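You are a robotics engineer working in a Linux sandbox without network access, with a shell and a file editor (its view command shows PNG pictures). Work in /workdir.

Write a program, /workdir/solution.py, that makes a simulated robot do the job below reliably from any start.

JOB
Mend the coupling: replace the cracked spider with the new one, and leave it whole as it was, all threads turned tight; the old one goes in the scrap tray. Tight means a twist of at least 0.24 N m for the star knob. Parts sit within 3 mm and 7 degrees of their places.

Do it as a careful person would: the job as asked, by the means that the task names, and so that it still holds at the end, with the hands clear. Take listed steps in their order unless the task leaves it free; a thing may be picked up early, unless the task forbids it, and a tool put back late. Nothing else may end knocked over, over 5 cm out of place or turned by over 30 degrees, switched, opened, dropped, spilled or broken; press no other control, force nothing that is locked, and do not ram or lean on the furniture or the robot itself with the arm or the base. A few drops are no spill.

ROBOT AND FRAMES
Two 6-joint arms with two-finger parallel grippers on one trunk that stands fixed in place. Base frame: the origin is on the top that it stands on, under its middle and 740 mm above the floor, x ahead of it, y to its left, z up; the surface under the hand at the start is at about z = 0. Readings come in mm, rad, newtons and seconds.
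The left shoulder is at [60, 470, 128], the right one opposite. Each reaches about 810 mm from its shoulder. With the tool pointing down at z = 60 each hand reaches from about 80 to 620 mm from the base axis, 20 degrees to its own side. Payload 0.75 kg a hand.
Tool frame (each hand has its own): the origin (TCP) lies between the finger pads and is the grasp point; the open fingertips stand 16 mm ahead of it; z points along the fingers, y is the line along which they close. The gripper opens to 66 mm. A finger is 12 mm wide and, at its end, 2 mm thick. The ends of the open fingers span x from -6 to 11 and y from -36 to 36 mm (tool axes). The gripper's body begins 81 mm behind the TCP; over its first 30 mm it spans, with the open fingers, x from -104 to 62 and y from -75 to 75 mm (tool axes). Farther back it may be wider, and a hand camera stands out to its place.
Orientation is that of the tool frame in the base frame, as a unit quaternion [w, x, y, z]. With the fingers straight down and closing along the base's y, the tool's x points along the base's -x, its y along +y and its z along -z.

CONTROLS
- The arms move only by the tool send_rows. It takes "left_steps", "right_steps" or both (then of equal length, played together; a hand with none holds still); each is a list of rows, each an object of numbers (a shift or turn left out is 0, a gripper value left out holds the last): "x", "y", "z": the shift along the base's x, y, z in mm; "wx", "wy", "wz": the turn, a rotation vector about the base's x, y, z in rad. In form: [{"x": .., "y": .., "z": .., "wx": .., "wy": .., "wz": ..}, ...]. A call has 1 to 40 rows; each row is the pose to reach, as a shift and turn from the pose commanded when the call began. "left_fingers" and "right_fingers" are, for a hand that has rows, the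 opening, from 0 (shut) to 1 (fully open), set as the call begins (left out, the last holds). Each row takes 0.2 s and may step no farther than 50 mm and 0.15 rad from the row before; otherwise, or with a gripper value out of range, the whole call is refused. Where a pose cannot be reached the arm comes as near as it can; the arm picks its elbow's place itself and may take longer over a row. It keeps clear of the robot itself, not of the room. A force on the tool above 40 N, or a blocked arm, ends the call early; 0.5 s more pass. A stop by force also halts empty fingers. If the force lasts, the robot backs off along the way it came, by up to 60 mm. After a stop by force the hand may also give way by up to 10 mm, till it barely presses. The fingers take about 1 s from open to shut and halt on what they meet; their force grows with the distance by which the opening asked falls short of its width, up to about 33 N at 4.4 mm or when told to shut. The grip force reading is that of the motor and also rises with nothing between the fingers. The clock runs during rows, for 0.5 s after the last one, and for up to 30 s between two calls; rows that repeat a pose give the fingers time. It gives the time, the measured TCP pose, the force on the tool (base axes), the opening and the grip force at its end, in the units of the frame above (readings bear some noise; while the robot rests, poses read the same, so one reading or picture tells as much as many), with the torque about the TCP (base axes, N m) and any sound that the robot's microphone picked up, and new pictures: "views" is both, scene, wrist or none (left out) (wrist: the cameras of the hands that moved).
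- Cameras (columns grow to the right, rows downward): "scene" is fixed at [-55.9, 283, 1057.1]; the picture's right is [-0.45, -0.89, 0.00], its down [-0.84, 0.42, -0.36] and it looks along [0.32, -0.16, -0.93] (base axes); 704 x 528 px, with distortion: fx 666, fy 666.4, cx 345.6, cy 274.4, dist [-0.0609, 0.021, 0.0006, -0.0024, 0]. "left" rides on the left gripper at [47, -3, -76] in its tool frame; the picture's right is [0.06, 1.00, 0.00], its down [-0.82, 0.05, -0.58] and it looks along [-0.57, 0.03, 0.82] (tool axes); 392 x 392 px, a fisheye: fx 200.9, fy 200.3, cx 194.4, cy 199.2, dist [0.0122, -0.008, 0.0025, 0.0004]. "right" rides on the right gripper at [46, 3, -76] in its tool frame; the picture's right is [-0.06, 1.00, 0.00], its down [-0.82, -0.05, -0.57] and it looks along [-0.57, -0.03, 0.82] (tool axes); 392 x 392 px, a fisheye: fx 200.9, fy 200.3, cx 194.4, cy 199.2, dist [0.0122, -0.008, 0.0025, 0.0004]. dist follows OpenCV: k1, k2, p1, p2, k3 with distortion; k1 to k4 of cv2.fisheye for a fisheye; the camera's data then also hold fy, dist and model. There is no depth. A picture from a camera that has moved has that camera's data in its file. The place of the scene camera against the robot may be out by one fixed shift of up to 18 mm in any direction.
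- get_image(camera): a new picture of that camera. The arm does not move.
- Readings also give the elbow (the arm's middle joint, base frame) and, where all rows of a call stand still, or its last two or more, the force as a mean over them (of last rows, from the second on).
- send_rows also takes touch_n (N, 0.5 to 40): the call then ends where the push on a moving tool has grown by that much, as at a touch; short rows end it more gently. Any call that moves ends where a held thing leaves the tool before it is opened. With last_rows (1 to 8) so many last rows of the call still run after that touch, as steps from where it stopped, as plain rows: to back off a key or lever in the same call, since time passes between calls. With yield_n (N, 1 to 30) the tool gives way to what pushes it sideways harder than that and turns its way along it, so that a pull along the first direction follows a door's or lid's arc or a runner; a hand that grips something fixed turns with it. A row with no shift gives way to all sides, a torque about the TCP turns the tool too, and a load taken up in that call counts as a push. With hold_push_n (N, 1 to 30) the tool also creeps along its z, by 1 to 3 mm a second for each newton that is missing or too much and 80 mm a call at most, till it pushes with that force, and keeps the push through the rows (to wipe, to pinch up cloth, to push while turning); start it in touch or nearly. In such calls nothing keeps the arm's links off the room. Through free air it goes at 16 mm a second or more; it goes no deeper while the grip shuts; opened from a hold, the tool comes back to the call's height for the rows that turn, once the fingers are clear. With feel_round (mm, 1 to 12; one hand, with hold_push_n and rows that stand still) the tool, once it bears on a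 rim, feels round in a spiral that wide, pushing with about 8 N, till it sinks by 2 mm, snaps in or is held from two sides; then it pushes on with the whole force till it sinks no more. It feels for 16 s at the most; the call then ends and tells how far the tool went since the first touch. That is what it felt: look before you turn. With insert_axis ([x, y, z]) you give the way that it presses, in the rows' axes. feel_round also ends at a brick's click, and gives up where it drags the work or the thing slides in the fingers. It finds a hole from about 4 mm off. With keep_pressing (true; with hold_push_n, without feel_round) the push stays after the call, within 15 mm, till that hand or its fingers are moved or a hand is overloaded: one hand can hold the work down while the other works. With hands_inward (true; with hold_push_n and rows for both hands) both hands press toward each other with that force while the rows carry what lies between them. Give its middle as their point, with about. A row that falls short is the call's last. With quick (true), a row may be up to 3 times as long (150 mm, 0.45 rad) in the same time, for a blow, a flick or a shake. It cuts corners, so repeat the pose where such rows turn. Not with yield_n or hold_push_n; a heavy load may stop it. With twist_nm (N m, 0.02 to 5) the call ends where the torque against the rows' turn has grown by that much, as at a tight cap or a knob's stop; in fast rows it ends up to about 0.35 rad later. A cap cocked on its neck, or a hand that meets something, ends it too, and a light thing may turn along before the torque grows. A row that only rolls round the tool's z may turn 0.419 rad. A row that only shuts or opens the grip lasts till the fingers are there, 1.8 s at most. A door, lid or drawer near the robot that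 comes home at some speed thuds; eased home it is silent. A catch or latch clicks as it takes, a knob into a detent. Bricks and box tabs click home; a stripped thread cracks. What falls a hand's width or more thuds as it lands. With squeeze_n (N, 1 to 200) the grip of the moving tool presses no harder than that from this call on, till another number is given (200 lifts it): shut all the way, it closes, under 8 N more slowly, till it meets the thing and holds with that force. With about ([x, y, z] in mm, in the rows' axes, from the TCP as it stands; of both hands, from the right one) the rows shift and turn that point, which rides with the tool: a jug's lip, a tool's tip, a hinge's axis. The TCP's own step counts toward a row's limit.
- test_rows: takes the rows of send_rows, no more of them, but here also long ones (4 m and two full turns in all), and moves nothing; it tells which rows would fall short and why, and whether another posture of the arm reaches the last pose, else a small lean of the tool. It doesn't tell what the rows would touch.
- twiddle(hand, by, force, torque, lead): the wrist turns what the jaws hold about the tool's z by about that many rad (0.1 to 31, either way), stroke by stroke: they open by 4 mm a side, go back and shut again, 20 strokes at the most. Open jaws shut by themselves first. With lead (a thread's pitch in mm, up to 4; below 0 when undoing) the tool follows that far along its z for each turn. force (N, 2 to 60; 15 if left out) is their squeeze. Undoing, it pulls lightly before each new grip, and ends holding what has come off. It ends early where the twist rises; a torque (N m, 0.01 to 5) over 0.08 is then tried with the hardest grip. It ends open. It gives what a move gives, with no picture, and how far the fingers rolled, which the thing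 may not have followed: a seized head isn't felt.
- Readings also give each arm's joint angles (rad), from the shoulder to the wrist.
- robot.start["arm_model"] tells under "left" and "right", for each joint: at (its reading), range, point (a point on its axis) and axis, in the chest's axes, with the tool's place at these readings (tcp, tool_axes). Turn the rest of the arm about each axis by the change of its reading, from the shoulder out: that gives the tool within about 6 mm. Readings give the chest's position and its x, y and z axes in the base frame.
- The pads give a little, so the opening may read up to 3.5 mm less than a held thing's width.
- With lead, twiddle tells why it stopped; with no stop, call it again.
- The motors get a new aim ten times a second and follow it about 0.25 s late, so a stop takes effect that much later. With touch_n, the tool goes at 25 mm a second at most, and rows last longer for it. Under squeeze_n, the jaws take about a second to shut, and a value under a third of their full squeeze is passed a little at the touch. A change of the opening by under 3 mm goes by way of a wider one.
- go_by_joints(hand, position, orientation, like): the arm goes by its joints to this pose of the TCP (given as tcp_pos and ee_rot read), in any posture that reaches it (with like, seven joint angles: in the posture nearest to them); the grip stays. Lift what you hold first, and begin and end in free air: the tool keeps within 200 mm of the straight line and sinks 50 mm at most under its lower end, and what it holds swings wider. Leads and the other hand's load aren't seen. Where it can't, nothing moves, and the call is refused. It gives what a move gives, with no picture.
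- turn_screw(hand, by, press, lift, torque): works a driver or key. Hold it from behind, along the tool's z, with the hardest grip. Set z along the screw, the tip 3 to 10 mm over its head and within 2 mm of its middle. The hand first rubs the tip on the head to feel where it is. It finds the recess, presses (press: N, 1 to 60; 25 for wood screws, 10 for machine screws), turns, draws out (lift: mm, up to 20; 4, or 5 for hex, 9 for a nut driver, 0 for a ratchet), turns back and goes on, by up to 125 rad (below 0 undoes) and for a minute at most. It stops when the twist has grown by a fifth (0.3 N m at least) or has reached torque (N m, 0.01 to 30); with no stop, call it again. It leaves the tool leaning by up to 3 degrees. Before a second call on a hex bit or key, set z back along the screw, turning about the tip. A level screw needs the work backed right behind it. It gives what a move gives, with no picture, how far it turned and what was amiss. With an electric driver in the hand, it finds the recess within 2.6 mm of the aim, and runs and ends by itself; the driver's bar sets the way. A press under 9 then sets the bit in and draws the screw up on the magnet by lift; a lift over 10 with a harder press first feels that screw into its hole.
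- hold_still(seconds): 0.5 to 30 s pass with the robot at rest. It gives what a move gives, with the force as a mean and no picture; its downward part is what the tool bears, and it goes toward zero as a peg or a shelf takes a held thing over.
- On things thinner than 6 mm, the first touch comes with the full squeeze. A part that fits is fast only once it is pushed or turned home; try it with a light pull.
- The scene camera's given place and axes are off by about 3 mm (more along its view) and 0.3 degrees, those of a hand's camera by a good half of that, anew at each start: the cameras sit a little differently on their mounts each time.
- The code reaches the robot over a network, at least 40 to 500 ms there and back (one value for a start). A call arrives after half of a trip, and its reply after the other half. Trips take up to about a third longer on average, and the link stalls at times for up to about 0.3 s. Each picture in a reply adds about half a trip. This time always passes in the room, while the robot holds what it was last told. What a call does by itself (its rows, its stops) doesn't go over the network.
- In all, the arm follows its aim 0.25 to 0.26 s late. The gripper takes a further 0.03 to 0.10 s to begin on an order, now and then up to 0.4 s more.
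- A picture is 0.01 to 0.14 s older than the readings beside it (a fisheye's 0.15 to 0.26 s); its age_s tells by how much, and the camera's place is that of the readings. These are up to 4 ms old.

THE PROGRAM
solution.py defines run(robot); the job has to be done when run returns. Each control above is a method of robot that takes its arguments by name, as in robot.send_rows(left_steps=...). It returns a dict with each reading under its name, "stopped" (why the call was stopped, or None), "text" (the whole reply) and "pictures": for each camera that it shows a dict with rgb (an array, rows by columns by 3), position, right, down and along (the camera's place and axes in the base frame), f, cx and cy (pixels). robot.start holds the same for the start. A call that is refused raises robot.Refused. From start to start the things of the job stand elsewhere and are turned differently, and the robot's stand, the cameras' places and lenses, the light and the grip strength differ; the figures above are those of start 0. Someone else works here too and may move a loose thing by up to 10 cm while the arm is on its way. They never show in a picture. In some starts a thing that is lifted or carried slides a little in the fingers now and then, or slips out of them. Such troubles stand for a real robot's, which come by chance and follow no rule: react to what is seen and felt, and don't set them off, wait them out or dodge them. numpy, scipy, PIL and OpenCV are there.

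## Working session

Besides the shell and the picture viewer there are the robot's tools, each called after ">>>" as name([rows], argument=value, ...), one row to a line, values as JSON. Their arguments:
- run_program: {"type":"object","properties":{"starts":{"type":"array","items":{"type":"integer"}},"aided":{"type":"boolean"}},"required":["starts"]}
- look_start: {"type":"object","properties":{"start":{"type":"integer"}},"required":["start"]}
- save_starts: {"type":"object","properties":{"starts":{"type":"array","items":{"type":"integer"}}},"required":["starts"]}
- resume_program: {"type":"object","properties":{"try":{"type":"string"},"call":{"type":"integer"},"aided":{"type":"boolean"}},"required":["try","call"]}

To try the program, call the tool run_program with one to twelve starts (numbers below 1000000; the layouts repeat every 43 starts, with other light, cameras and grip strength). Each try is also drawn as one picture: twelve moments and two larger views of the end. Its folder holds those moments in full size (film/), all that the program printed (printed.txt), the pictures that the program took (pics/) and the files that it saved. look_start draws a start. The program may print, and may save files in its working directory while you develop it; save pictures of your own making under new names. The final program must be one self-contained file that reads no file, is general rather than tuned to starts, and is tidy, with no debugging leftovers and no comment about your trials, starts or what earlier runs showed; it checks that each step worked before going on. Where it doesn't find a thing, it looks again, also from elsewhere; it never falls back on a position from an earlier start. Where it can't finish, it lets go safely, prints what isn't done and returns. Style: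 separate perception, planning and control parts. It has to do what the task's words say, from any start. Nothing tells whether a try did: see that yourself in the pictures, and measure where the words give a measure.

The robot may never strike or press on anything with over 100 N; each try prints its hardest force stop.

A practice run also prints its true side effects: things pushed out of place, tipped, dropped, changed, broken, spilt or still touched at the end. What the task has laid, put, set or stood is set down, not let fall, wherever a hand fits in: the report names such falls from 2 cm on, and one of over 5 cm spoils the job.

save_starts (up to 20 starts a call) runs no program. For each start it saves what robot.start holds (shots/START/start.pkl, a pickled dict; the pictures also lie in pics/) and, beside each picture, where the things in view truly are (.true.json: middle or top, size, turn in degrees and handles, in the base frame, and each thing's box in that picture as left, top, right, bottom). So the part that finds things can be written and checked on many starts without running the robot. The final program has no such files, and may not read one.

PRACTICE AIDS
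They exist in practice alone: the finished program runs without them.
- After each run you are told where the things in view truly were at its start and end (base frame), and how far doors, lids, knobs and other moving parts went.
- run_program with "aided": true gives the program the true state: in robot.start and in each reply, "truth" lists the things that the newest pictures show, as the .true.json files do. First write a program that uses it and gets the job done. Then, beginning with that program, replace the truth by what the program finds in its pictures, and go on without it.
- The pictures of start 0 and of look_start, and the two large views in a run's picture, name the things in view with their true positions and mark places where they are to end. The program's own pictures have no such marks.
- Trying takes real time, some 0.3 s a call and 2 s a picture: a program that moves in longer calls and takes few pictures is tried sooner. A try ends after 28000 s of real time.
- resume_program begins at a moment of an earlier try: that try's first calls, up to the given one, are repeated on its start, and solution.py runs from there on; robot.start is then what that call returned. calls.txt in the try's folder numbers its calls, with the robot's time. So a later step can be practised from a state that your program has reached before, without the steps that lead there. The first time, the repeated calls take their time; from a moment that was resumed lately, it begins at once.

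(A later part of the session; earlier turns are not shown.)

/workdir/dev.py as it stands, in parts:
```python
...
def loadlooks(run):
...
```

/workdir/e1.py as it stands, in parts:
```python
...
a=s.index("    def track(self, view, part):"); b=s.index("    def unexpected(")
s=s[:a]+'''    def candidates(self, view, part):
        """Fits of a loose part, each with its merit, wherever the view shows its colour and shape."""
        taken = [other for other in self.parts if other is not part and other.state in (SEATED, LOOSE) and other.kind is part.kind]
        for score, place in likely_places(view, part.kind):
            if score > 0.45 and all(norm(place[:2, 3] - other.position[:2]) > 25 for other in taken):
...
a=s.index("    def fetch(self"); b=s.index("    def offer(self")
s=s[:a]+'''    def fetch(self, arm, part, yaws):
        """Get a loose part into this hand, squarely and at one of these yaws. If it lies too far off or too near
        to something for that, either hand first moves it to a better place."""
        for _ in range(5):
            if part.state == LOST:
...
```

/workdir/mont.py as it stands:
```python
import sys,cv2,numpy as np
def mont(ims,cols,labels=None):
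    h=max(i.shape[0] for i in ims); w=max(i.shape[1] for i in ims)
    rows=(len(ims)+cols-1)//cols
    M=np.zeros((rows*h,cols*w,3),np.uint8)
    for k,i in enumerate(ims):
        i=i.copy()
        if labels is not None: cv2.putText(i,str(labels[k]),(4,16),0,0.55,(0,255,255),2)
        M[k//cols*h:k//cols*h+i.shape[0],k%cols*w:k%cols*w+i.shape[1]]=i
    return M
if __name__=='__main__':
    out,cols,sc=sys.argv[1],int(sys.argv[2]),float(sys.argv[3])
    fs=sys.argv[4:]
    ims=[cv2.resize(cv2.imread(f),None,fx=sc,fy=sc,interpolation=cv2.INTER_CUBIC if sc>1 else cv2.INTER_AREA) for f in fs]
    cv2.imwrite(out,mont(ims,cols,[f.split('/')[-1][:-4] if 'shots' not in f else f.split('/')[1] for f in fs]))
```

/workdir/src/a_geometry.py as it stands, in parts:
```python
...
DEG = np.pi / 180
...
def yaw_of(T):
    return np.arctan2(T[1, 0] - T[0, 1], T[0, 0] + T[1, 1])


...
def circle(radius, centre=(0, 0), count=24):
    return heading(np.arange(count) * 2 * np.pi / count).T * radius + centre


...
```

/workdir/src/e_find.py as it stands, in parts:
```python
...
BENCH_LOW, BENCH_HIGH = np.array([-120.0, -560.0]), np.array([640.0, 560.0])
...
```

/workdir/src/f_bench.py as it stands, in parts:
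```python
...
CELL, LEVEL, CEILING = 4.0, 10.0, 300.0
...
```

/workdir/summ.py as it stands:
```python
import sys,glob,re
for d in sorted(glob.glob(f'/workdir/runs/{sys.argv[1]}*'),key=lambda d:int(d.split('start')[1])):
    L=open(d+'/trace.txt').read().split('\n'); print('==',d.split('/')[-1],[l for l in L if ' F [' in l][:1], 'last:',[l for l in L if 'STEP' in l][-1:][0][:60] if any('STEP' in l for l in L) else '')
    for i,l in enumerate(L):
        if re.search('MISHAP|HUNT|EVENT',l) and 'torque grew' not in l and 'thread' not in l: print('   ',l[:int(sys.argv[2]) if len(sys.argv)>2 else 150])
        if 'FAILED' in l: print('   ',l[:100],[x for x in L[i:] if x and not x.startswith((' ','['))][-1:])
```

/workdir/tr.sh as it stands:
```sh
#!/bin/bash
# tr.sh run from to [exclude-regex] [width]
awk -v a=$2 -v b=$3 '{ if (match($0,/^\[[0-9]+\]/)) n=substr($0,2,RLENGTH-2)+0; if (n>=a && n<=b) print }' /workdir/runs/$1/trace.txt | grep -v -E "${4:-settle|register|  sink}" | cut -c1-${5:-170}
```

>>> run_program(starts=[39,0,2,4,5,6,7,8,9,10,41,42], aided=true)

```text
start 39: the program ran to its end; ended at 1092 s after 571 calls; force stops 0; side effects: none; picture: runs/019_start39/film.png
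truly, at the start (base frame, mm): new spider middle [208.0, 85.0, 8.0], turned 93.0 degrees; upper hub middle [245.0, -50.0, 114.0], turned -90.0 degrees; bearing bridge middle [245.0, -50.0, 131.0], turned -90.0 degrees; star knob middle [245.0, 25.0, 148.0], turned -90.0 degrees; star knob middle [245.0, -125.0, 148.0], turned -90.0 degrees; cracked spider middle [245.0, -50.0, 83.0], turned -90.0 degrees; scrap tray top [345.0, -300.0, 4.0], turned -94.0 degrees; scrap tray middle [345.0, -300.0, 15.0], turned -94.0 degrees; leaflet middle [515.0, 69.0, 133.0], turned -87.0 degrees; inner plate middle [305.0, -500.0, 16.0], turned -89.0 degrees; inner plate middle [365.0, -500.0, 16.0], turned -92.0 degrees; plate rest middle [365.0, -500.0, 7.0], turned -90.0 degrees; inner plate middle [425.0, -500.0, 16.0], turned -89.0 degrees
truly, at the end (base frame, mm): new spider middle [245.0, -50.0, 83.0], turned 150.0 degrees; upper hub middle [245.0, -50.0, 114.0], turned -90.0 degrees; bearing bridge middle [245.0, -50.0, 131.0], turned -90.0 degrees; star knob middle [245.0, 25.0, 147.0], turned 113.0 degrees; star knob middle [245.0, -125.0, 147.0], turned 121.0 degrees; cracked spider middle [343.0, -301.0, 12.0], turned -164.0 degrees; scrap tray top [347.0, -299.0, 4.0], turned -94.0 degrees; inner plate middle [305.0, -500.0, 16.0], turned -89.0 degrees; inner plate middle [365.0, -500.0, 16.0], turned -92.0 degrees; plate rest middle [365.0, -500.0, 7.0], turned -90.0 degrees; pin link middle [210.0, -605.0, 23.0], turned -93.0 degrees; scrap tray middle [347.0, -299.0, 15.0], turned -94.0 degrees; inner plate middle [425.0, -500.0, 16.0], turned -89.0 degrees; bush link middle [415.0, -620.0, 14.0], turned -88.0 degrees; pin link middle [210.0, -735.0, 23.0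], turned -86.0 degrees
The coupling is mended.

start 0: the program ran to its end; ended at 1205 s after 616 calls; force stops 0; side effects: none; picture: runs/019_start0/film.png
truly, at the start (base frame, mm): new spider middle [340.0, 231.0, 8.0], turned 11.0 degrees; upper hub middle [245.0, 50.0, 114.0], turned -90.0 degrees; bearing bridge middle [245.0, 50.0, 131.0], turned -90.0 degrees; star knob middle [245.0, 125.0, 148.0], turned -90.0 degrees; star knob middle [245.0, -25.0, 148.0], turned -90.0 degrees; cracked spider middle [245.0, 50.0, 83.0], turned -90.0 degrees; scrap tray top [345.0, -200.0, 4.0], turned -94.0 degrees; scrap tray middle [345.0, -200.0, 15.0], turned -94.0 degrees; leaflet middle [525.0, 298.0, 133.0], turned -93.0 degrees; inner plate middle [305.0, -400.0, 16.0], turned -89.0 degrees; inner plate middle [365.0, -400.0, 16.0], turned -92.0 degrees; plate rest middle [365.0, -400.0, 7.0], turned -90.0 degrees
truly, at the end (base frame, mm): new spider middle [245.0, 50.0, 83.0], turned 90.0 degrees; upper hub middle [245.0, 51.0, 114.0], turned -90.0 degrees; bearing bridge middle [245.0, 50.0, 131.0], turned -90.0 degrees; star knob middle [245.0, 125.0, 147.0], turned 58.0 degrees; star knob middle [245.0, -25.0, 147.0], turned 98.0 degrees; cracked spider middle [344.0, -199.0, 12.0], turned -4.0 degrees; scrap tray top [345.0, -200.0, 4.0], turned -94.0 degrees; pin link middle [210.0, -505.0, 23.0], turned -93.0 degrees; inner plate middle [305.0, -400.0, 16.0], turned -89.0 degrees; inner plate middle [365.0, -400.0, 16.0], turned -92.0 degrees; plate rest middle [365.0, -400.0, 7.0], turned -90.0 degrees; pin link middle [210.0, -635.0, 23.0], turned -86.0 degrees; inner plate middle [425.0, -400.0, 16.0], turned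 -89.0 degrees; bush link middle [415.0, -520.0, 14.0], turned -88.0 degrees; leaflet middle [525.0, 298.0, 133.0], turned -93.0 degrees; scrap tray middle [345.0, -200.0, 15.0], turned -94.0 degrees
The coupling is mended.

start 2: the program ran to its end; ended at 630 s after 329 calls; force stops 0; side effects: none; picture: runs/019_start2/film.png
truly, at the start (base frame, mm): new spider middle [221.0, 182.0, 8.0], turned 168.0 degrees; upper hub middle [245.0, -50.0, 114.0], turned -90.0 degrees; bearing bridge middle [245.0, -50.0, 131.0], turned -90.0 degrees; star knob middle [245.0, 25.0, 148.0], turned -90.0 degrees; star knob middle [245.0, -125.0, 148.0], turned -90.0 degrees; cracked spider middle [245.0, -50.0, 83.0], turned -90.0 degrees; scrap tray top [223.0, -220.0, 4.0], turned 14.0 degrees; scrap tray middle [223.0, -220.0, 15.0], turned 14.0 degrees; leaflet middle [489.0, 229.0, 133.0], turned -84.0 degrees; inner plate middle [305.0, -500.0, 16.0], turned -89.0 degrees; inner plate middle [365.0, -500.0, 16.0], turned -92.0 degrees; plate rest middle [365.0, -500.0, 7.0], turned -90.0 degrees; inner plate middle [425.0, -500.0, 16.0], turned -89.0 degrees
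truly, at the end (base frame, mm): new spider middle [245.0, -49.0, 83.0], turned -150.0 degrees; upper hub middle [245.0, -50.0, 114.0], turned -90.0 degrees; bearing bridge middle [437.0, -106.0, 6.0], turned -103.0 degrees; star knob middle [99.0, 187.0, 11.0], turned -30.0 degrees; star knob middle [588.0, -128.0, 11.0], turned -60.0 degrees; cracked spider middle [219.0, -224.0, 12.0], turned 95.0 degrees; scrap tray top [219.0, -222.0, 4.0], turned 14.0 degrees; inner plate middle [305.0, -500.0, 16.0], turned -89.0 degrees; inner plate middle [365.0, -500.0, 16.0], turned -92.0 degrees; plate rest middle [365.0, -500.0, 7.0], turned -90.0 degrees; pin link middle [210.0, -605.0, 23.0], turned -93.0 degrees; inner plate middle [425.0, -500.0, 16.0], turned -89.0 degrees; scrap tray middle [219.0, -222.0, 15.0], turned 14.0 degrees; bush link middle [415.0, -620.0, 14.0], turned -88.0 degrees; leaflet middle [489.0, 229.0, 133.0], turned -84.0 degrees; pin link middle [210.0, -735.0, 23.0], turned -86.0 degrees
Stopped, as neither hand can get at the bridge. Not done: fit the bridge; screw the left star knob tight; screw the right star knob tight; move the hands clear.

start 4: the program ran to its end; ended at 1085 s after 544 calls; force stops 0; side effects: none; picture: runs/019_start4/film.png
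truly, at the start (base frame, mm): new spider middle [420.0, 54.0, 8.0], turned 158.0 degrees; upper hub middle [295.0, 100.0, 114.0], turned -90.0 degrees; bearing bridge middle [295.0, 100.0, 131.0], turned -90.0 degrees; star knob middle [295.0, 175.0, 148.0], turned -90.0 degrees; star knob middle [295.0, 25.0, 148.0], turned -90.0 degrees; cracked spider middle [295.0, 100.0, 83.0], turned -90.0 degrees; scrap tray top [395.0, -150.0, 4.0], turned -94.0 degrees; pin link middle [260.0, -455.0, 23.0], turned -93.0 degrees; inner plate middle [355.0, -350.0, 16.0], turned -89.0 degrees; pin link middle [260.0, -585.0, 23.0], turned -86.0 degrees; inner plate middle [415.0, -350.0, 16.0], turned -92.0 degrees; bush link middle [465.0, -470.0, 14.0], turned -88.0 degrees; plate rest middle [415.0, -350.0, 7.0], turned -90.0 degrees; inner plate middle [475.0, -350.0, 16.0], turned -89.0 degrees; bush link middle [469.0, -600.0, 14.0], turned -94.0 degrees; pin cap middle [260.0, -705.0, 8.0], turned 90.0 degrees
truly, at the end (base frame, mm): new spider middle [295.0, 100.0, 83.0], turned 90.0 degrees; upper hub middle [295.0, 100.0, 114.0], turned -90.0 degrees; bearing bridge middle [295.0, 100.0, 131.0], turned -90.0 degrees; star knob middle [295.0, 175.0, 147.0], turned -49.0 degrees; star knob middle [295.0, 25.0, 147.0], turned 60.0 degrees; cracked spider middle [393.0, -150.0, 12.0], turned 176.0 degrees; scrap tray top [395.0, -150.0, 4.0], turned -94.0 degrees; pin link middle [260.0, -455.0, 23.0], turned -93.0 degrees; inner plate middle [355.0, -350.0, 16.0], turned -89.0 degrees; pin link middle [260.0, -585.0, 23.0], turned -86.0 degrees; inner plate middle [415.0, -350.0, 16.0], turned -92.0 degrees; plate rest middle [415.0, -350.0, 7.0], turned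 -90.0 degrees; bush link middle [465.0, -470.0, 14.0], turned -88.0 degrees; inner plate middle [475.0, -350.0, 16.0], turned -89.0 degrees; pin cap middle [260.0, -705.0, 8.0], turned 90.0 degrees; bush link middle [469.0, -600.0, 14.0], turned -94.0 degrees
The coupling is mended.

start 5: the program ran to its end; ended at 1276 s after 619 calls; force stops 0; side effects: none; picture: runs/019_start5/film.png
truly, at the start (base frame, mm): new spider middle [186.0, 90.0, 8.0], turned -154.0 degrees; upper hub middle [295.0, 100.0, 114.0], turned -90.0 degrees; bearing bridge middle [295.0, 100.0, 131.0], turned -90.0 degrees; star knob middle [295.0, 175.0, 148.0], turned -90.0 degrees; star knob middle [295.0, 25.0, 148.0], turned -90.0 degrees; cracked spider middle [295.0, 100.0, 83.0], turned -90.0 degrees; scrap tray top [395.0, -150.0, 4.0], turned -94.0 degrees; pin link middle [260.0, -455.0, 23.0], turned -93.0 degrees; inner plate middle [355.0, -350.0, 16.0], turned -89.0 degrees; pin link middle [260.0, -585.0, 23.0], turned -86.0 degrees; leaflet middle [527.0, 304.0, 133.0], turned -109.0 degrees; inner plate middle [415.0, -350.0, 16.0], turned -92.0 degrees; bush link middle [465.0, -470.0, 14.0], turned -88.0 degrees; plate rest middle [415.0, -350.0, 7.0], turned -90.0 degrees; inner plate middle [475.0, -350.0, 16.0], turned -89.0 degrees; bush link middle [469.0, -600.0, 14.0], turned -94.0 degrees
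truly, at the end (base frame, mm): new spider middle [295.0, 100.0, 83.0], turned -90.0 degrees; upper hub middle [294.0, 100.0, 114.0], turned -90.0 degrees; bearing bridge middle [294.0, 99.0, 131.0], turned -90.0 degrees; star knob middle [295.0, 175.0, 147.0], turned 7.0 degrees; star knob middle [295.0, 25.0, 147.0], turned -3.0 degrees; cracked spider middle [393.0, -151.0, 12.0], turned -4.0 degrees; scrap tray top [395.0, -150.0, 4.0], turned -94.0 degrees; pin link middle [260.0, -455.0, 23.0], turned -93.0 degrees; inner plate middle [355.0, -350.0, 16.0], turned -89.0 degrees; pin link middle [260.0, -585.0, 23.0], turned -86.0 degrees; inner plate middle [415.0, -350.0, 16.0], turned -92.0 degrees; plate rest middle [415.0, -350.0, 7.0], turned -90.0 degrees; bush link middle [465.0, -470.0, 14.0], turned -88.0 degrees; inner plate middle [475.0, -350.0, 16.0], turned -89.0 degrees; leaflet middle [527.0, 304.0, 133.0], turned -109.0 degrees; pin cap middle [260.0, -705.0, 8.0], turned 90.0 degrees
The coupling is mended.

start 6: the program ran to its end; ended at 1067 s after 567 calls; force stops 0; side effects: none; picture: runs/019_start6/film.png
truly, at the start (base frame, mm): new spider middle [317.0, -29.0, 8.0], turned -47.0 degrees; upper hub middle [195.0, -50.0, 114.0], turned -90.0 degrees; bearing bridge middle [195.0, -50.0, 131.0], turned -90.0 degrees; star knob middle [195.0, 25.0, 148.0], turned -90.0 degrees; star knob middle [195.0, -125.0, 148.0], turned -90.0 degrees; cracked spider middle [195.0, -50.0, 83.0], turned -90.0 degrees; scrap tray top [295.0, -300.0, 4.0], turned -94.0 degrees; scrap tray middle [295.0, -300.0, 15.0], turned -94.0 degrees; leaflet middle [510.0, 23.0, 133.0], turned -90.0 degrees; inner plate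 middle [255.0, -500.0, 16.0], turned -89.0 degrees; inner plate middle [315.0, -500.0, 16.0], turned -92.0 degrees; plate rest middle [315.0, -500.0, 7.0], turned -90.0 degrees; inner plate middle [375.0, -500.0, 16.0], turned -89.0 degrees
truly, at the end (base frame, mm): new spider middle [195.0, -50.0, 83.0], turned -90.0 degrees; upper hub middle [195.0, -49.0, 114.0], turned -91.0 degrees; bearing bridge middle [195.0, -49.0, 131.0], turned -90.0 degrees; star knob middle [195.0, 25.0, 147.0], turned -14.0 degrees; star knob middle [195.0, -125.0, 147.0], turned -112.0 degrees; cracked spider middle [293.0, -300.0, 12.0], turned 176.0 degrees; scrap tray top [295.0, -300.0, 4.0], turned -94.0 degrees; inner plate middle [255.0, -500.0, 16.0], turned -89.0 degrees; inner plate middle [315.0, -500.0, 16.0], turned -92.0 degrees; plate rest middle [315.0, -500.0, 7.0], turned -90.0 degrees; inner plate middle [375.0, -500.0, 16.0], turned -89.0 degrees; scrap tray middle [295.0, -300.0, 15.0], turned -94.0 degrees; pin link middle [160.0, -605.0, 23.0], turned -93.0 degrees; bush link middle [365.0, -620.0, 14.0], turned -88.0 degrees; pin link middle [160.0, -735.0, 23.0], turned -86.0 degrees; bush link middle [369.0, -750.0, 14.0], turned -94.0 degrees
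The coupling is mended.

start 7: the program ran to its end; ended at 2278 s after 1111 calls; force stops 0; side effects: none; picture: runs/019_start7/film.png
truly, at the start (base frame, mm): new spider middle [207.0, -3.0, 8.0], turned 108.0 degrees; upper hub middle [295.0, -50.0, 114.0], turned -90.0 degrees; bearing bridge middle [295.0, -50.0, 131.0], turned -90.0 degrees; star knob middle [295.0, 25.0, 148.0], turned -90.0 degrees; star knob middle [295.0, -125.0, 148.0], turned -90.0 degrees; cracked spider middle [295.0, -50.0, 83.0], turned -90.0 degrees; scrap tray top [395.0, -300.0, 4.0], turned -94.0 degrees; scrap tray middle [395.0, -300.0, 15.0], turned -94.0 degrees; leaflet middle [552.0, 223.0, 133.0], turned -96.0 degrees; inner plate middle [355.0, -500.0, 16.0], turned -89.0 degrees; inner plate middle [415.0, -500.0, 16.0], turned -92.0 degrees; plate rest middle [415.0, -500.0, 7.0], turned -90.0 degrees
truly, at the end (base frame, mm): new spider middle [295.0, -50.0, 83.0], turned 29.0 degrees; upper hub middle [295.0, -50.0, 114.0], turned -91.0 degrees; bearing bridge middle [295.0, -50.0, 131.0], turned -90.0 degrees; star knob middle [295.0, 25.0, 147.0], turned 120.0 degrees; star knob middle [295.0, -125.0, 147.0], turned 119.0 degrees; cracked spider middle [395.0, -299.0, 12.0], turned 176.0 degrees; scrap tray top [396.0, -300.0, 4.0], turned -94.0 degrees; inner plate middle [355.0, -500.0, 16.0], turned -89.0 degrees; pin link middle [260.0, -605.0, 23.0], turned -93.0 degrees; inner plate middle [415.0, -500.0, 16.0], turned -92.0 degrees; plate rest middle [415.0, -500.0, 7.0], turned -90.0 degrees; scrap tray middle [396.0, -300.0, 15.0], turned -94.0 degrees; inner plate middle [475.0, -500.0, 16.0], turned -89.0 degrees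; pin link middle [260.0, -735.0, 23.0], turned -86.0 degrees; bush link middle [465.0, -620.0, 14.0], turned -88.0 degrees; leaflet middle [552.0, 223.0, 133.0], turned -96.0 degrees
The coupling is mended.

start 8: the program ran to its end; ended at 1052 s after 542 calls; force stops 0; side effects: none; picture: runs/019_start8/film.png
truly, at the start (base frame, mm): new spider middle [252.0, 289.0, 8.0], turned -92.0 degrees; upper hub middle [245.0, 50.0, 114.0], turned -90.0 degrees; bearing bridge middle [245.0, 50.0, 131.0], turned -90.0 degrees; star knob middle [245.0, 125.0, 148.0], turned -90.0 degrees; star knob middle [245.0, -25.0, 148.0], turned -90.0 degrees; cracked spider middle [245.0, 50.0, 83.0], turned -90.0 degrees; scrap tray top [345.0, -200.0, 4.0], turned -94.0 degrees; leaflet middle [531.0, 246.0, 133.0], turned -87.0 degrees; scrap tray middle [345.0, -200.0, 15.0], turned -94.0 degrees
truly, at the end (base frame, mm): new spider middle [245.0, 50.0, 83.0], turned -149.0 degrees; upper hub middle [245.0, 50.0, 114.0], turned -88.0 degrees; bearing bridge middle [245.0, 50.0, 131.0], turned -90.0 degrees; star knob middle [245.0, 125.0, 147.0], turned 114.0 degrees; star knob middle [245.0, -25.0, 147.0], turned 7.0 degrees; cracked spider middle [345.0, -201.0, 12.0], turned -4.0 degrees; scrap tray top [346.0, -200.0, 4.0], turned -94.0 degrees; inner plate middle [305.0, -400.0, 16.0], turned -89.0 degrees; pin link middle [210.0, -505.0, 23.0], turned -93.0 degrees; inner plate middle [365.0, -400.0, 16.0], turned -92.0 degrees; plate rest middle [365.0, -400.0, 7.0], turned -90.0 degrees; inner plate middle [425.0, -400.0, 16.0], turned -89.0 degrees; pin link middle [210.0, -635.0, 23.0], turned -86.0 degrees; bush link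 middle [415.0, -520.0, 14.0], turned -88.0 degrees; scrap tray middle [346.0, -200.0, 15.0], turned -94.0 degrees; leaflet middle [531.0, 246.0, 133.0], turned -87.0 degrees
The coupling is mended.

start 9: the program ran to its end; ended at 1153 s after 591 calls; force stops 0; side effects: none; picture: runs/019_start9/film.png
truly, at the start (base frame, mm): new spider middle [286.0, 268.0, 8.0], turned -23.0 degrees; upper hub middle [295.0, 0.0, 114.0], turned -90.0 degrees; bearing bridge middle [295.0, 0.0, 131.0], turned -90.0 degrees; star knob middle [295.0, 75.0, 148.0], turned -90.0 degrees; star knob middle [295.0, -75.0, 148.0], turned -90.0 degrees; cracked spider middle [295.0, 0.0, 83.0], turned -90.0 degrees; scrap tray top [395.0, -250.0, 4.0], turned -94.0 degrees; scrap tray middle [395.0, -250.0, 15.0], turned -94.0 degrees; leaflet middle [543.0, 129.0, 133.0], turned -98.0 degrees; inner plate middle [355.0, -450.0, 16.0], turned -89.0 degrees
truly, at the end (base frame, mm): new spider middle [295.0, 0.0, 83.0], turned -90.0 degrees; upper hub middle [295.0, 0.0, 114.0], turned -90.0 degrees; bearing bridge middle [295.0, 0.0, 131.0], turned -90.0 degrees; star knob middle [295.0, 75.0, 147.0], turned -69.0 degrees; star knob middle [295.0, -75.0, 147.0], turned 2.0 degrees; cracked spider middle [394.0, -251.0, 12.0], turned -154.0 degrees; scrap tray top [395.0, -250.0, 4.0], turned -94.0 degrees; inner plate middle [355.0, -450.0, 16.0], turned -89.0 degrees; pin link middle [260.0, -555.0, 23.0], turned -93.0 degrees; inner plate middle [415.0, -450.0, 16.0], turned -92.0 degrees; plate rest middle [415.0, -450.0, 7.0], turned -90.0 degrees; inner plate middle [475.0, -450.0, 16.0], turned -89.0 degrees; scrap tray middle [395.0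, -250.0, 15.0], turned -94.0 degrees; pin link middle [260.0, -685.0, 23.0], turned -86.0 degrees; bush link middle [465.0, -570.0, 14.0], turned -88.0 degrees; bush link middle [469.0, -700.0, 14.0], turned -94.0 degrees
The coupling is mended.

start 10: the program ran to its end; ended at 1306 s after 601 calls; force stops 0; side effects: none; picture: runs/019_start10/film.png
truly, at the start (base frame, mm): new spider middle [337.0, 252.0, 8.0], turned -142.0 degrees; upper hub middle [245.0, -50.0, 114.0], turned -90.0 degrees; bearing bridge middle [245.0, -50.0, 131.0], turned -90.0 degrees; star knob middle [245.0, 25.0, 148.0], turned -90.0 degrees; star knob middle [245.0, -125.0, 148.0], turned -90.0 degrees; cracked spider middle [245.0, -50.0, 83.0], turned -90.0 degrees; scrap tray top [345.0, -300.0, 4.0], turned -94.0 degrees; scrap tray middle [345.0, -300.0, 15.0], turned -94.0 degrees; leaflet middle [525.0, 181.0, 133.0], turned -91.0 degrees; inner plate middle [305.0, -500.0, 16.0], turned -89.0 degrees; inner plate middle [365.0, -500.0, 16.0], turned -92.0 degrees; plate rest middle [365.0, -500.0, 7.0], turned -90.0 degrees; inner plate middle [425.0, -500.0, 16.0], turned -89.0 degrees
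truly, at the end (base frame, mm): new spider middle [245.0, -50.0, 83.0], turned 150.0 degrees; upper hub middle [245.0, -50.0, 114.0], turned -90.0 degrees; bearing bridge middle [244.0, -50.0, 131.0], turned -90.0 degrees; star knob middle [245.0, 25.0, 147.0], turned -8.0 degrees; star knob middle [245.0, -125.0, 147.0], turned 67.0 degrees; cracked spider middle [345.0, -300.0, 12.0], turned 176.0 degrees; scrap tray top [345.0, -300.0, 4.0], turned -94.0 degrees; inner plate middle [305.0, -500.0, 16.0], turned -89.0 degrees; inner plate middle [365.0, -500.0, 16.0], turned -92.0 degrees; plate rest middle [365.0, -500.0, 7.0], turned -90.0 degrees; pin link middle [210.0, -605.0, 23.0], turned -93.0 degrees; scrap tray middle [345.0, -300.0, 15.0], turned -94.0 degrees; inner plate middle [425.0, -500.0, 16.0], turned -89.0 degrees; bush link middle [415.0, -620.0, 14.0], turned -88.0 degrees; pin link middle [210.0, -735.0, 23.0], turned -86.0 degrees; leaflet middle [525.0, 181.0, 133.0], turned -91.0 degrees
The coupling is mended.

start 41: the program ran to its end; ended at 1252 s after 579 calls; force stops 0; side effects: none; picture: runs/019_start41/film.png
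truly, at the start (base frame, mm): new spider middle [74.0, 204.0, 8.0], turned 79.0 degrees; upper hub middle [245.0, 50.0, 114.0], turned -90.0 degrees; bearing bridge middle [245.0, 50.0, 131.0], turned -90.0 degrees; star knob middle [245.0, 125.0, 148.0], turned -90.0 degrees; star knob middle [245.0, -25.0, 148.0], turned -90.0 degrees; cracked spider middle [245.0, 50.0, 83.0], turned -90.0 degrees; scrap tray top [345.0, -200.0, 4.0], turned -94.0 degrees; leaflet middle [496.0, 130.0, 133.0], turned -102.0 degrees; inner plate middle [305.0, -400.0, 16.0], turned -89.0 degrees; inner plate middle [365.0, -400.0, 16.0], turned -92.0 degrees; pin link middle [210.0, -505.0, 23.0], turned -93.0 degrees; plate rest middle [365.0, -400.0, 7.0], turned -90.0 degrees; inner plate middle [425.0, -400.0, 16.0], turned -89.0 degrees; bush link middle [415.0, -520.0, 14.0], turned -88.0 degrees; pin link middle [210.0, -635.0, 23.0], turned -86.0 degrees; bush link middle [419.0, -650.0, 14.0], turned -94.0 degrees
truly, at the end (base frame, mm): new spider middle [245.0, 50.0, 83.0], turned 90.0 degrees; upper hub middle [245.0, 49.0, 114.0], turned -91.0 degrees; bearing bridge middle [245.0, 50.0, 131.0], turned -90.0 degrees; star knob middle [245.0, 125.0, 147.0], turned 121.0 degrees; star knob middle [245.0, -25.0, 147.0], turned 69.0 degrees; cracked spider middle [345.0, -200.0, 12.0], turned -5.0 degrees; scrap tray top [346.0, -199.0, 4.0], turned -94.0 degrees; inner plate middle [305.0, -400.0, 16.0], turned -89.0 degrees; pin link middle [210.0, -505.0, 23.0], turned -93.0 degrees; inner plate middle [365.0, -400.0, 16.0], turned -92.0 degrees; plate rest middle [365.0, -400.0, 7.0], turned -90.0 degrees; inner plate middle [425.0, -400.0, 16.0], turned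 -89.0 degrees; pin link middle [210.0, -635.0, 23.0], turned -86.0 degrees; bush link middle [415.0, -520.0, 14.0], turned -88.0 degrees; scrap tray middle [346.0, -199.0, 15.0], turned -94.0 degrees; pin cap middle [210.0, -755.0, 8.0], turned 90.0 degrees
The coupling is mended.

start 42: the program ran to its end; ended at 1330 s after 568 calls; force stops 0; side effects: none; picture: runs/019_start42/film.png
truly, at the start (base frame, mm): new spider middle [171.0, 210.0, 8.0], turned 20.0 degrees; upper hub middle [245.0, 50.0, 114.0], turned -90.0 degrees; bearing bridge middle [245.0, 50.0, 131.0], turned -90.0 degrees; star knob middle [245.0, 125.0, 148.0], turned -90.0 degrees; star knob middle [245.0, -25.0, 148.0], turned -90.0 degrees; cracked spider middle [245.0, 50.0, 83.0], turned -90.0 degrees; scrap tray top [345.0, -200.0, 4.0], turned -94.0 degrees; scrap tray middle [345.0, -200.0, 15.0], turned -94.0 degrees; leaflet middle [553.0, 261.0, 133.0], turned -83.0 degrees; inner plate middle [305.0, -400.0, 16.0], turned -89.0 degrees; inner plate middle [365.0, -400.0, 16.0], turned -92.0 degrees
truly, at the end (base frame, mm): new spider middle [245.0, 50.0, 83.0], turned 90.0 degrees; upper hub middle [245.0, 51.0, 114.0], turned -90.0 degrees; bearing bridge middle [244.0, 50.0, 131.0], turned -90.0 degrees; star knob middle [245.0, 125.0, 147.0], turned 118.0 degrees; star knob middle [245.0, -25.0, 147.0], turned -111.0 degrees; cracked spider middle [344.0, -200.0, 12.0], turned -64.0 degrees; scrap tray top [345.0, -200.0, 4.0], turned -94.0 degrees; inner plate middle [305.0, -400.0, 16.0], turned -89.0 degrees; pin link middle [210.0, -505.0, 23.0], turned -93.0 degrees; inner plate middle [365.0, -400.0, 16.0], turned -92.0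 degrees; plate rest middle [365.0, -400.0, 7.0], turned -90.0 degrees; inner plate middle [425.0, -400.0, 16.0], turned -89.0 degrees; bush link middle [415.0, -520.0, 14.0], turned -88.0 degrees; pin link middle [210.0, -635.0, 23.0], turned -86.0 degrees; scrap tray middle [345.0, -200.0, 15.0], turned -94.0 degrees; bush link middle [419.0, -650.0, 14.0], turned -94.0 degrees
The coupling is mended.
```

```bash
cd /workdir; python3 summ.py 019 140
```

```text
== 019_start0 ['[22] F [253.67  51.49   0.  ] -89.43'] last: [615] STEP move the hands clear 956.1 1196.5
== 019_start2 ['[22] F [249.49 -53.64   0.  ] -90.32'] last: [325] STEP fit the bridge 481.4 621.4
    [161] EVENT send_rows 342.4 [229.0, 448.2, 283.3] [347.9, -129.0, 135.2] stopped in row 12 (right hand): the held thing left the tool; the c
    [161] MISHAP the right arm was stopped: stopped in row 12 (right hand): the held thing left the tool; the commanded pose is now the measured
    [163] HUNT bridge
    [325] FAILED neither hand can get at the bridge []
== 019_start4 ['[22] F [297.04  98.83   0.  ] -90.38'] last: [543] STEP move the hands clear 1078.9 512.7
== 019_start5 ['[22] F [293.83  98.03   0.  ] -90.31'] last: [618] STEP move the hands clear 1269.4 583.9
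    [142] MISHAP the place for the right star knob is not free
    [176] MISHAP the place for the bridge is not free
    [181] MISHAP the place for the bridge is not free
== 019_start6 ['[22] F [199.1 -47.4   0. ] -90.03'] last: [566] STEP move the hands clear 872.8 1059.1
== 019_start7 ['[22] F [295.57 -44.37   0.  ] -90.0'] last: [1110] STEP move the hands clear 2061.4 2270.7
    [266] EVENT send_rows 533.9 [234.5, 427.1, 288.9] [247.6, -179.8, 83.9] stopped in row 8 (right hand): the held thing left the tool; the com
    [266] MISHAP the right arm was stopped: stopped in row 8 (right hand): the held thing left the tool; the commanded pose is now the measured 
    [268] HUNT upper hub
    [386] EVENT send_rows 781.9 [234.5, 427.1, 288.9] [293.5, -44.8, 121.9] the right tool went since the first touch: [1.6, -0.4, -3.2] | stopp
    [490] MISHAP the upper hub did not go home
    [722] MISHAP the upper hub did not go home
    [847] EVENT send_rows 1768.9 [234.5, 427.1, 288.9] [295.1, -46.3, 110.3] the right tool went since the first touch: [0.1, -0.3, -13.8] | sto
== 019_start8 ['[22] F [250.2   47.54   0.  ] -90.74'] last: [541] STEP move the hands clear 848.6 1043.9
== 019_start9 ['[22] F [289.89  -0.47   0.  ] -90.25'] last: [590] STEP move the hands clear 936.5 1145.7
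    [265] MISHAP the new spider has been moved
== 019_start10 ['[22] F [237.94 -47.16   0.  ] -89.53'] last: [600] STEP move the hands clear 1068.3 1298.4
    [205] MISHAP the fingers came down on something at the cracked spider
    [253] MISHAP the place for the new spider is not free
== 019_start39 ['[22] F [247.55 -50.14   0.  ] -89.89'] last: [570] STEP move the hands clear 894.0 1084.5
== 019_start41 ['[22] F [252.09  47.7    0.  ] -90.73'] last: [578] STEP move the hands clear 1009.3 1243.7
    [176] MISHAP the upper hub is no longer in the fingers
    [178] HUNT upper hub
== 019_start42 ['[22] F [243.58  50.85   0.  ] -90.77'] last: [567] STEP move the hands clear 1084.0 1321.2
```

```bash
cd /workdir; ./tr.sh 019_start2 150 175 "settle|register|  sink" 190 | head -40; echo; ./tr.sh 019_start2 320 330 | head
```

```text
[151] match bridge 237 0.96 [249.56 -53.31 125.27] -90.29 0.3
[155] match bridge 255 0.93 [249.6  -52.84 124.94] -90.28 0.44
[155] at grip [ 0.97  0.7  -1.09] [ 0.18 -0.32  0.18]
[157] match bridge 251 0.94 [249.55 -53.17 124.97] -90.29 0.58
[157] at grip [-0.06 -0.48 -1.13] [ 0.11 -0.32  0.02]
[158] clasp bridge 35.5 [-0.3 -2.3  6. ]
[159]    TRUTH bearing bridge (245.0, -50.0, 164.0) -90.0 0 [158.0, 171.0]
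[159] lifted bridge [-0.23 -0.47 -2.97] [ 1.1  1.4 -6.5]
[160]    TRUTH bearing bridge (245.0, -50.0, 165.0) -90.0 0 [158.0, 171.0]
[160] grip bridge 216 219 0.86 [ 0.31 -0.22 19.48] [0.66 0.93] 179.92 35.5
[160] spot bridge 1.38 [ 454. -210.] 72.0 -3.47
[160] route [249.62 -52.98 178.04] [ 454.51 -209.82   64.47] 16 184.93 0.0
[161] EVENT send_rows 342.4 [229.0, 448.2, 283.3] [347.9, -129.0, 135.2] stopped in row 12 (right hand): the held thing left the tool; the commanded pose is now the measured one
[161]    TRUTH bearing bridge (437.0, -106.0, 6.0) -103.0 0 [0.0, 12.0]
[161]    TRUTH star knob (588.0, -128.0, 11.0) -60.0 180 [0.0, 21.0]
[161]    TRUTH scrap tray (219.0, -222.0, 15.0) 14.0 0 [0.0, 30.0]
[161] MISHAP the right arm was stopped: stopped in row 12 (right hand): the held thing left the tool; the commanded pose is now the measured one
[163] HUNT bridge
[164] match bridge 91 0.95 [ 443.4  -111.66   -0.35] 76.43 0.56
[164] match bridge 42 0.61 [491.63 169.62  -1.01] 96.44 0.37
[164] STEP take off the upper hub 175.6 346.7
[164] route [ 352.79 -131.76  134.22] [249.49 -53.64 159.  ] 10 159.0 0.0
[167] match upper hub 66 0.84 [249.69 -53.54  76.33] -90.32 0.25
[170] match upper hub 78 0.71 [249.85 -53.43  76.36] -90.32 0.3
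[174] match upper hub 72 0.52 [250.04 -52.81  76.21] -90.33 0.96
[174] at grip [-0.18  0.67 -0.16] [ 0.12 -0.19  0.08]
[175] clasp upper hub 51.4 [-0.2 -2.2  4. ]

[321]    TRUTH new spider (245.0, -49.0, 83.0) -150.0 0 [75.0, 91.0]
[321]    TRUTH upper hub (245.0, -49.0, 114.0) -90.0 0 [77.0, 151.0]
[321] offered upper hub -0.41 0.0 0.03
[325] match upper hub 67 0.86 [250.36 -53.35  76.39] -90.32 0.29
[325] seated upper hub [ 0.87  0.29 -0.61]
[325] STEP fit the bridge 481.4 621.4
[325] fetch bridge inf [inf, inf]
[325] FAILED neither hand can get at the bridge
[327] route [249.91 -53.14 159.49] [ 230. -440.  290.] 22 290.0 0.0
[329] CPU 15.91
```

View /workdir/runs/019_start2/film.png

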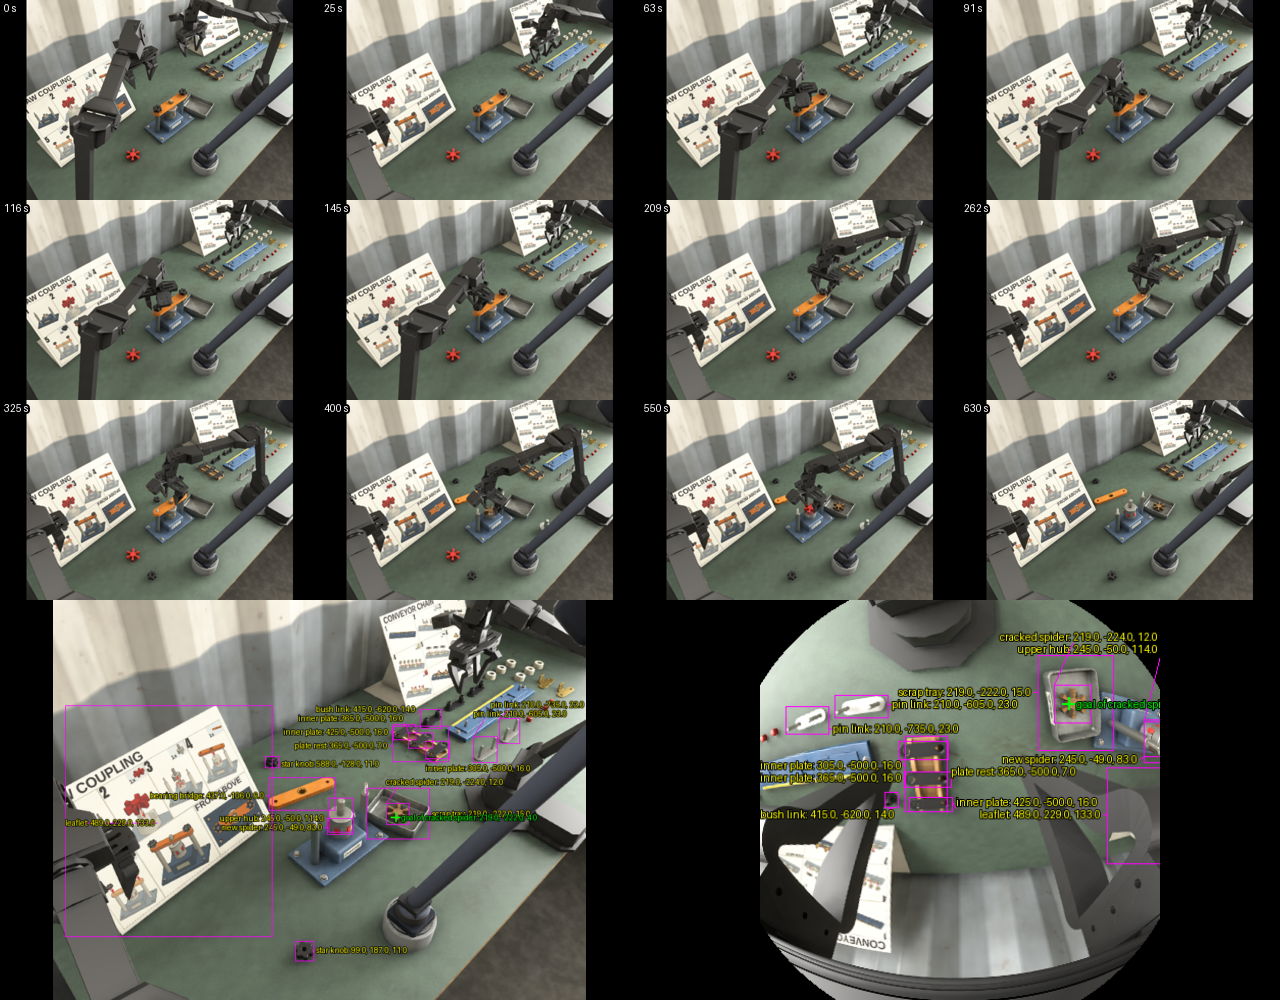

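```bash
cd /workdir; grep -n "TRUTH star knob" runs/019_start2/trace.txt | tail -4; cat > t23.py <<'E'
from dev import *
L=loadlooks('019_start2')
k=L[-1]
print(k['call'],{n:(s,p[:3,3].round(0),round(yaw_of(p)/DEG)) for n,(s,p) in k['parts'].items()})
g=[x for x in L if x['ground'] is not None][-1]; print(g['call'])
H=g['ground'].astype(float)
im=cv2.applyColorMap((H/300*255).astype(np.uint8),cv2.COLORMAP_JET)[::-1,::-1]
im=cv2.resize(im,None,fx=3,fy=3,interpolation=cv2.INTER_NEAREST)
for n,(s,p) in k['parts'].items():
    c=(p[:2,3]-BENCH_LOW)/CELL; cv2.circle(im,(int((H.shape[1]-1-c[1])*3),int((H.shape[0]-1-c[0])*3)),5,(255,255,255),1)
cv2.imwrite('v/a.png',im)
E
python3 t23.py
```

```text
206:[139]    TRUTH star knob (395.0, -108.0, 14.0) -60.0 0 [3.0, 24.0]
208:[140]    TRUTH star knob (394.0, -108.0, 11.0) -60.0 0 [0.0, 22.0]
211:[143]    TRUTH star knob (395.0, -108.0, 11.0) -60.0 0 [0.0, 21.0]
243:[161]    TRUTH star knob (588.0, -128.0, 11.0) -60.0 180 [0.0, 21.0]
325 {'left star knob': ('loose', array([103., 184.,   2.]), -150), 'right star knob': ('loose', array([ 398., -113.,    1.]), 0), 'bridge': ('loose', array([ 443., -112.,   -0.]), -104), 'upper hub': ('seated', array([249., -54.,  77.]), -90), 'cracked spider': ('loose', array([ 222., -228.,    4.]), 94), 'new spider': ('seated', array([249., -54.,  76.]), -90), 'scrap tray': ('loose', array([ 222., -227.,   -1.]), 15)}
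300
```

View /workdir/v/a.png

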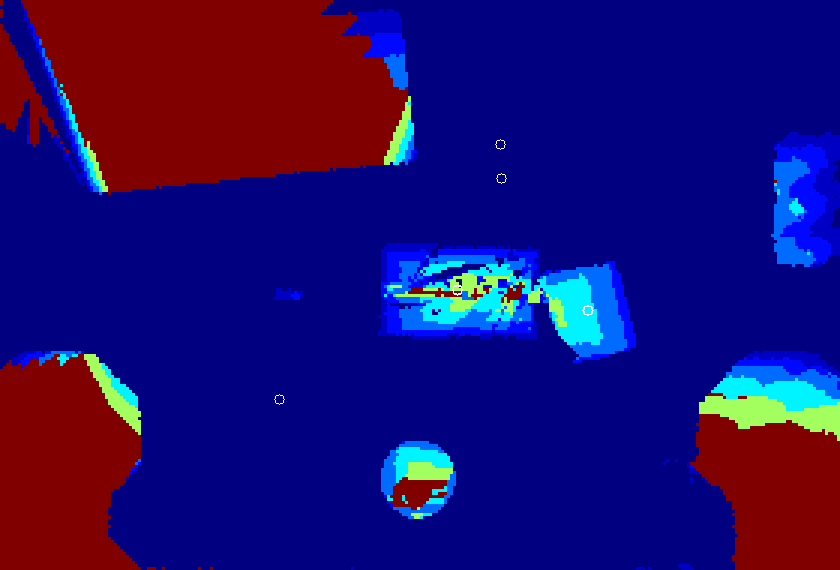

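```bash
cd /workdir; ./tr.sh 019_start7 255 270 "settle|register|  sink" 170 | grep -E "hub" | head -20; echo; ./tr.sh 019_start7 340 860 "settle|register|  sink|route|match|grip upper|over seat" 130 | awk '/offered/{o=$4; n++; if(n%10==1||o<2.5) print; next} /TRUTH upper/{t=$0; next} {print}' | head -90; grep "TRUTH upper" runs/019_start7/trace.txt | awk '{print $1,$5,$6,$7,$8,$9}' | awk 'NR%14==0' | head -40
```

```text
[256] match upper hub 106 0.91 [ 259.   -236.83    0.4 ] 179.97 0.21
[260] match upper hub 100 0.73 [ 259.83 -236.33   -0.18] 179.97 0.86
[262] match upper hub 97 0.71 [ 260.02 -236.06   -0.03] 179.97 1.35
[262] match upper hub 97 0.71 [ 259.68 -236.28    0.15] 179.97 0.71
[262] match upper hub 12 0.32 [ 435.99 -261.57   -2.76] 179.97 0.26
[262] match upper hub 12 0.34 [ 433.47 -327.36   -3.09] 179.97 0.09
[263] clasp upper hub 51.0 [-2.  -1.9  3.8]
[264]    TRUTH upper hub (255.0, -241.0, 58.0) 180.0 0 [21.0, 95.0]
[264] lifted upper hub [-0.19 -0.4   1.26] [ 0.2 -0.1 -8.4]
[265]    TRUTH upper hub (256.0, -241.0, 59.0) 180.0 0 [21.0, 96.0]
[265] grip upper hub 53 65 0.7 [-0.06 -0.35 35.41] [-0.43  0.  ] 179.92 51.0
[266]    TRUTH upper hub (255.0, -213.0, 37.0) 169.0 0 [0.0, 74.0]
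[268]    TRUTH upper hub (256.0, -214.0, 38.0) 169.0 2 [-1.0, 76.0]
[268] HUNT upper hub
[269] match upper hub 58 0.87 [ 256.01 -209.11    0.04] -155.8 1.07
[269] match upper hub 5 0.15 [542.21  -1.36  -3.35] -155.8 0.27
[269] fetch upper hub 1.23 [inf, 0.93]
[270]    TRUTH upper hub (254.0, -211.0, 37.0) 170.0 0 [0.0, 74.0]

[340]    TRUTH new spider (295.0, -50.0, 83.0) 31.0 1 [75.0, 91.0]
[340] offered upper hub 14.07 8.0 -0.16
[363] offered upper hub 13.97 6.0 -0.16
[382] offered upper hub 13.8 -8.0 0.22
[386] EVENT send_rows 781.9 [234.5, 427.1, 288.9] [293.5, -44.8, 121.9] the right tool went since the first touch: [1.6, -0.4, -3.
[400]    TRUTH new spider (295.0, -50.0, 83.0) 29.0 1 [75.0, 91.0]
[402] offered upper hub 14.0 -6.0 0.3
[431] offered upper hub 13.41 -4.0 0.18
[438]    TRUTH new spider (296.0, -50.0, 83.0) 30.0 0 [75.0, 91.0]
[451] offered upper hub 13.78 -2.0 0.08
[471] offered upper hub 13.88 4.0 -0.11
[481] spot upper hub 1.28 [ 258. -252.] 64.79 13.0
[490] MISHAP the upper hub did not go home
[492] fetch upper hub 0.2 [inf, 0.11]
[501] at grip [0.77 0.31 0.36] [ 0.43 -0.14 -0.15]
[502] clasp upper hub 51.2 [-0.2  0.6  4.9]
[503] lifted upper hub [0.49 0.78 1.48] [-0.3 -0.1 -8.5]
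[520] offered upper hub 14.41 2.0 -0.17
[543] offered upper hub 14.3 0.0 0.01
[553] offered upper hub 14.18 0.0 0.17
[573] offered upper hub 13.83 0.0 0.01
[595] offered upper hub 13.98 8.0 -0.08
[616] offered upper hub 14.54 6.0 -0.08
[636] offered upper hub 12.91 -2.0 0.51
[655] offered upper hub 14.18 -6.0 0.16
[676] offered upper hub 14.15 -4.0 0.1
[700] offered upper hub 14.2 -2.0 0.1
[709] spot upper hub 1.34 [ 258. -238.] 64.0 11.02
[722] MISHAP the upper hub did not go home
[724] fetch upper hub 0.82 [inf, 0.17]
[733] at grip [ 0.72 -0.16  0.49] [ 0.12  0.19 -0.03]
[734] clasp upper hub 51.1 [-0.2  1.3  4. ]
[735] lifted upper hub [0.27 0.92 1.88] [ 0.2  0.  -7.8]
[750] offered upper hub 14.62 4.0 -0.08
[771] offered upper hub 14.3 2.0 -0.09
[780]    TRUTH new spider (294.0, -50.0, 83.0) 30.0 0 [75.0, 91.0]
[794] offered upper hub 13.95 0.0 -0.06
[804] offered upper hub 13.58 0.0 -0.01
[823] offered upper hub 13.92 0.0 0.14
[845] offered upper hub 14.38 8.0 -0.03
[847] EVENT send_rows 1768.9 [234.5, 427.1, 288.9] [295.1, -46.3, 110.3] the right tool went since the first touch: [0.1, -0.3, -1
[851] seated upper hub [ 0.38  0.79 -0.51]
[851] STEP fit the bridge 180.4 1774.6
[851] fetch bridge 0.02 [1.36, 0.02]
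[268] (256.0, -214.0, 38.0) 169.0 2
[295] (295.0, -50.0, 128.0) -5.0 1
[313] (295.0, -49.0, 128.0) -3.0 0
[328] (295.0, -50.0, 132.0) 10.0 1
[345] (293.0, -50.0, 138.0) -20.0 2
[360] (295.0, -49.0, 128.0) -23.0 0
[375] (295.0, -50.0, 128.0) 25.0 1
[390] (296.0, -51.0, 143.0) -36.0 2
[405] (294.0, -48.0, 128.0) -28.0 1
[422] (295.0, -51.0, 132.0) 40.0 1
[438] (295.0, -49.0, 128.0) 40.0 0
[452] (296.0, -50.0, 128.0) -53.0 0
[467] (296.0, -50.0, 130.0) 55.0 1
[483] (255.0, -260.0, 68.0) -36.0 1
[512] (294.0, -49.0, 132.0) -6.0 0
[534] (294.0, -51.0, 144.0) -6.0 1
[552] (293.0, -48.0, 128.0) -5.0 0
[569] (296.0, -49.0, 128.0) 4.0 1
[587] (295.0, -48.0, 128.0) -20.0 0
[603] (295.0, -49.0, 132.0) 24.0 1
[619] (295.0, -48.0, 125.0) 27.0 3
[637] (296.0, -48.0, 126.0) -32.0 2
[652] (294.0, -49.0, 128.0) 43.0 1
[667] (294.0, -50.0, 133.0) -51.0 0
[685] (291.0, -51.0, 140.0) 55.0 3
[702] (295.0, -49.0, 128.0) 49.0 1
[717] (257.0, -240.0, 37.0) -36.0 0
[748] (295.0, -50.0, 128.0) -125.0 1
[763] (295.0, -51.0, 151.0) -126.0 1
[782] (291.0, -54.0, 134.0) -126.0 2
[798] (295.0, -49.0, 128.0) -114.0 0
[812] (295.0, -50.0, 130.0) -141.0 1
[826] (289.0, -49.0, 134.0) -145.0 6
[841] (295.0, -49.0, 128.0) -98.0 1
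```

```bash
cd /workdir; for d in runs/01[4-79]*; do grep -H -E "left the tool|no longer in the fingers" $d/trace.txt | grep -v MISHAP.*stopped | cut -c1-150; done; echo; for r in 019_start41; do ./tr.sh $r 168 182 "settle|register|  sink" 150; done
```

```text
runs/014_start20/trace.txt:[309] EVENT send_rows 714.5 stopped in row 10 (left hand): the held thing left the tool; the commanded pose is now the meas
runs/016_start22/trace.txt:[320] EVENT send_rows 626.8 [31.9, 194.8, 43.2] [227.1, -439.8, 288.2] stopped in row 1 (left hand): the held thing left th
runs/017_start35/trace.txt:[188] EVENT send_rows 384.4 [243.9, 438.1, 284.8] [403.4, -164.9, 236.9] heard: thud | stopped in row 17 (right hand): the 
runs/019_start2/trace.txt:[161] EVENT send_rows 342.4 [229.0, 448.2, 283.3] [347.9, -129.0, 135.2] stopped in row 12 (right hand): the held thing left
runs/019_start41/trace.txt:[176] MISHAP the upper hub is no longer in the fingers
runs/019_start7/trace.txt:[266] EVENT send_rows 533.9 [234.5, 427.1, 288.9] [247.6, -179.8, 83.9] stopped in row 8 (right hand): the held thing left t

[169] match upper hub 81 0.72 [252.11  46.79  77.83] -90.73 0.47
[173] match upper hub 85 0.61 [252.06  47.16  77.58] -90.73 1.01
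[173] at grip [0.5  0.32 1.02] [-0.14 -0.17 -0.03]
[174] clasp upper hub 51.3 [-0.4  0.6  4.6]
[175]    TRUTH upper hub (244.0, 51.0, 116.0) -90.0 0 [79.0, 154.0]
[175] lifted upper hub [-0.29  0.31 -1.61] [ 0.9 -1.  -7.2]
[176]    TRUTH upper hub (245.0, 51.0, 117.0) -90.0 0 [80.0, 154.0]
[176] MISHAP the upper hub is no longer in the fingers
[177]    TRUTH upper hub (245.0, 50.0, 118.0) -90.0 0 [80.0, 155.0]
[178] HUNT upper hub
[179] match upper hub 68 0.81 [251.86  47.44  77.69] -90.76 0.55
[179] route [251.84  46.84 137.19] [251.72  47.37 159.69] 3 159.69 0.0
[182] match upper hub 74 0.89 [251.82  46.97  77.91] -90.76 0.46grep: runs/015_start14/trace.txt: No such file or directory
```

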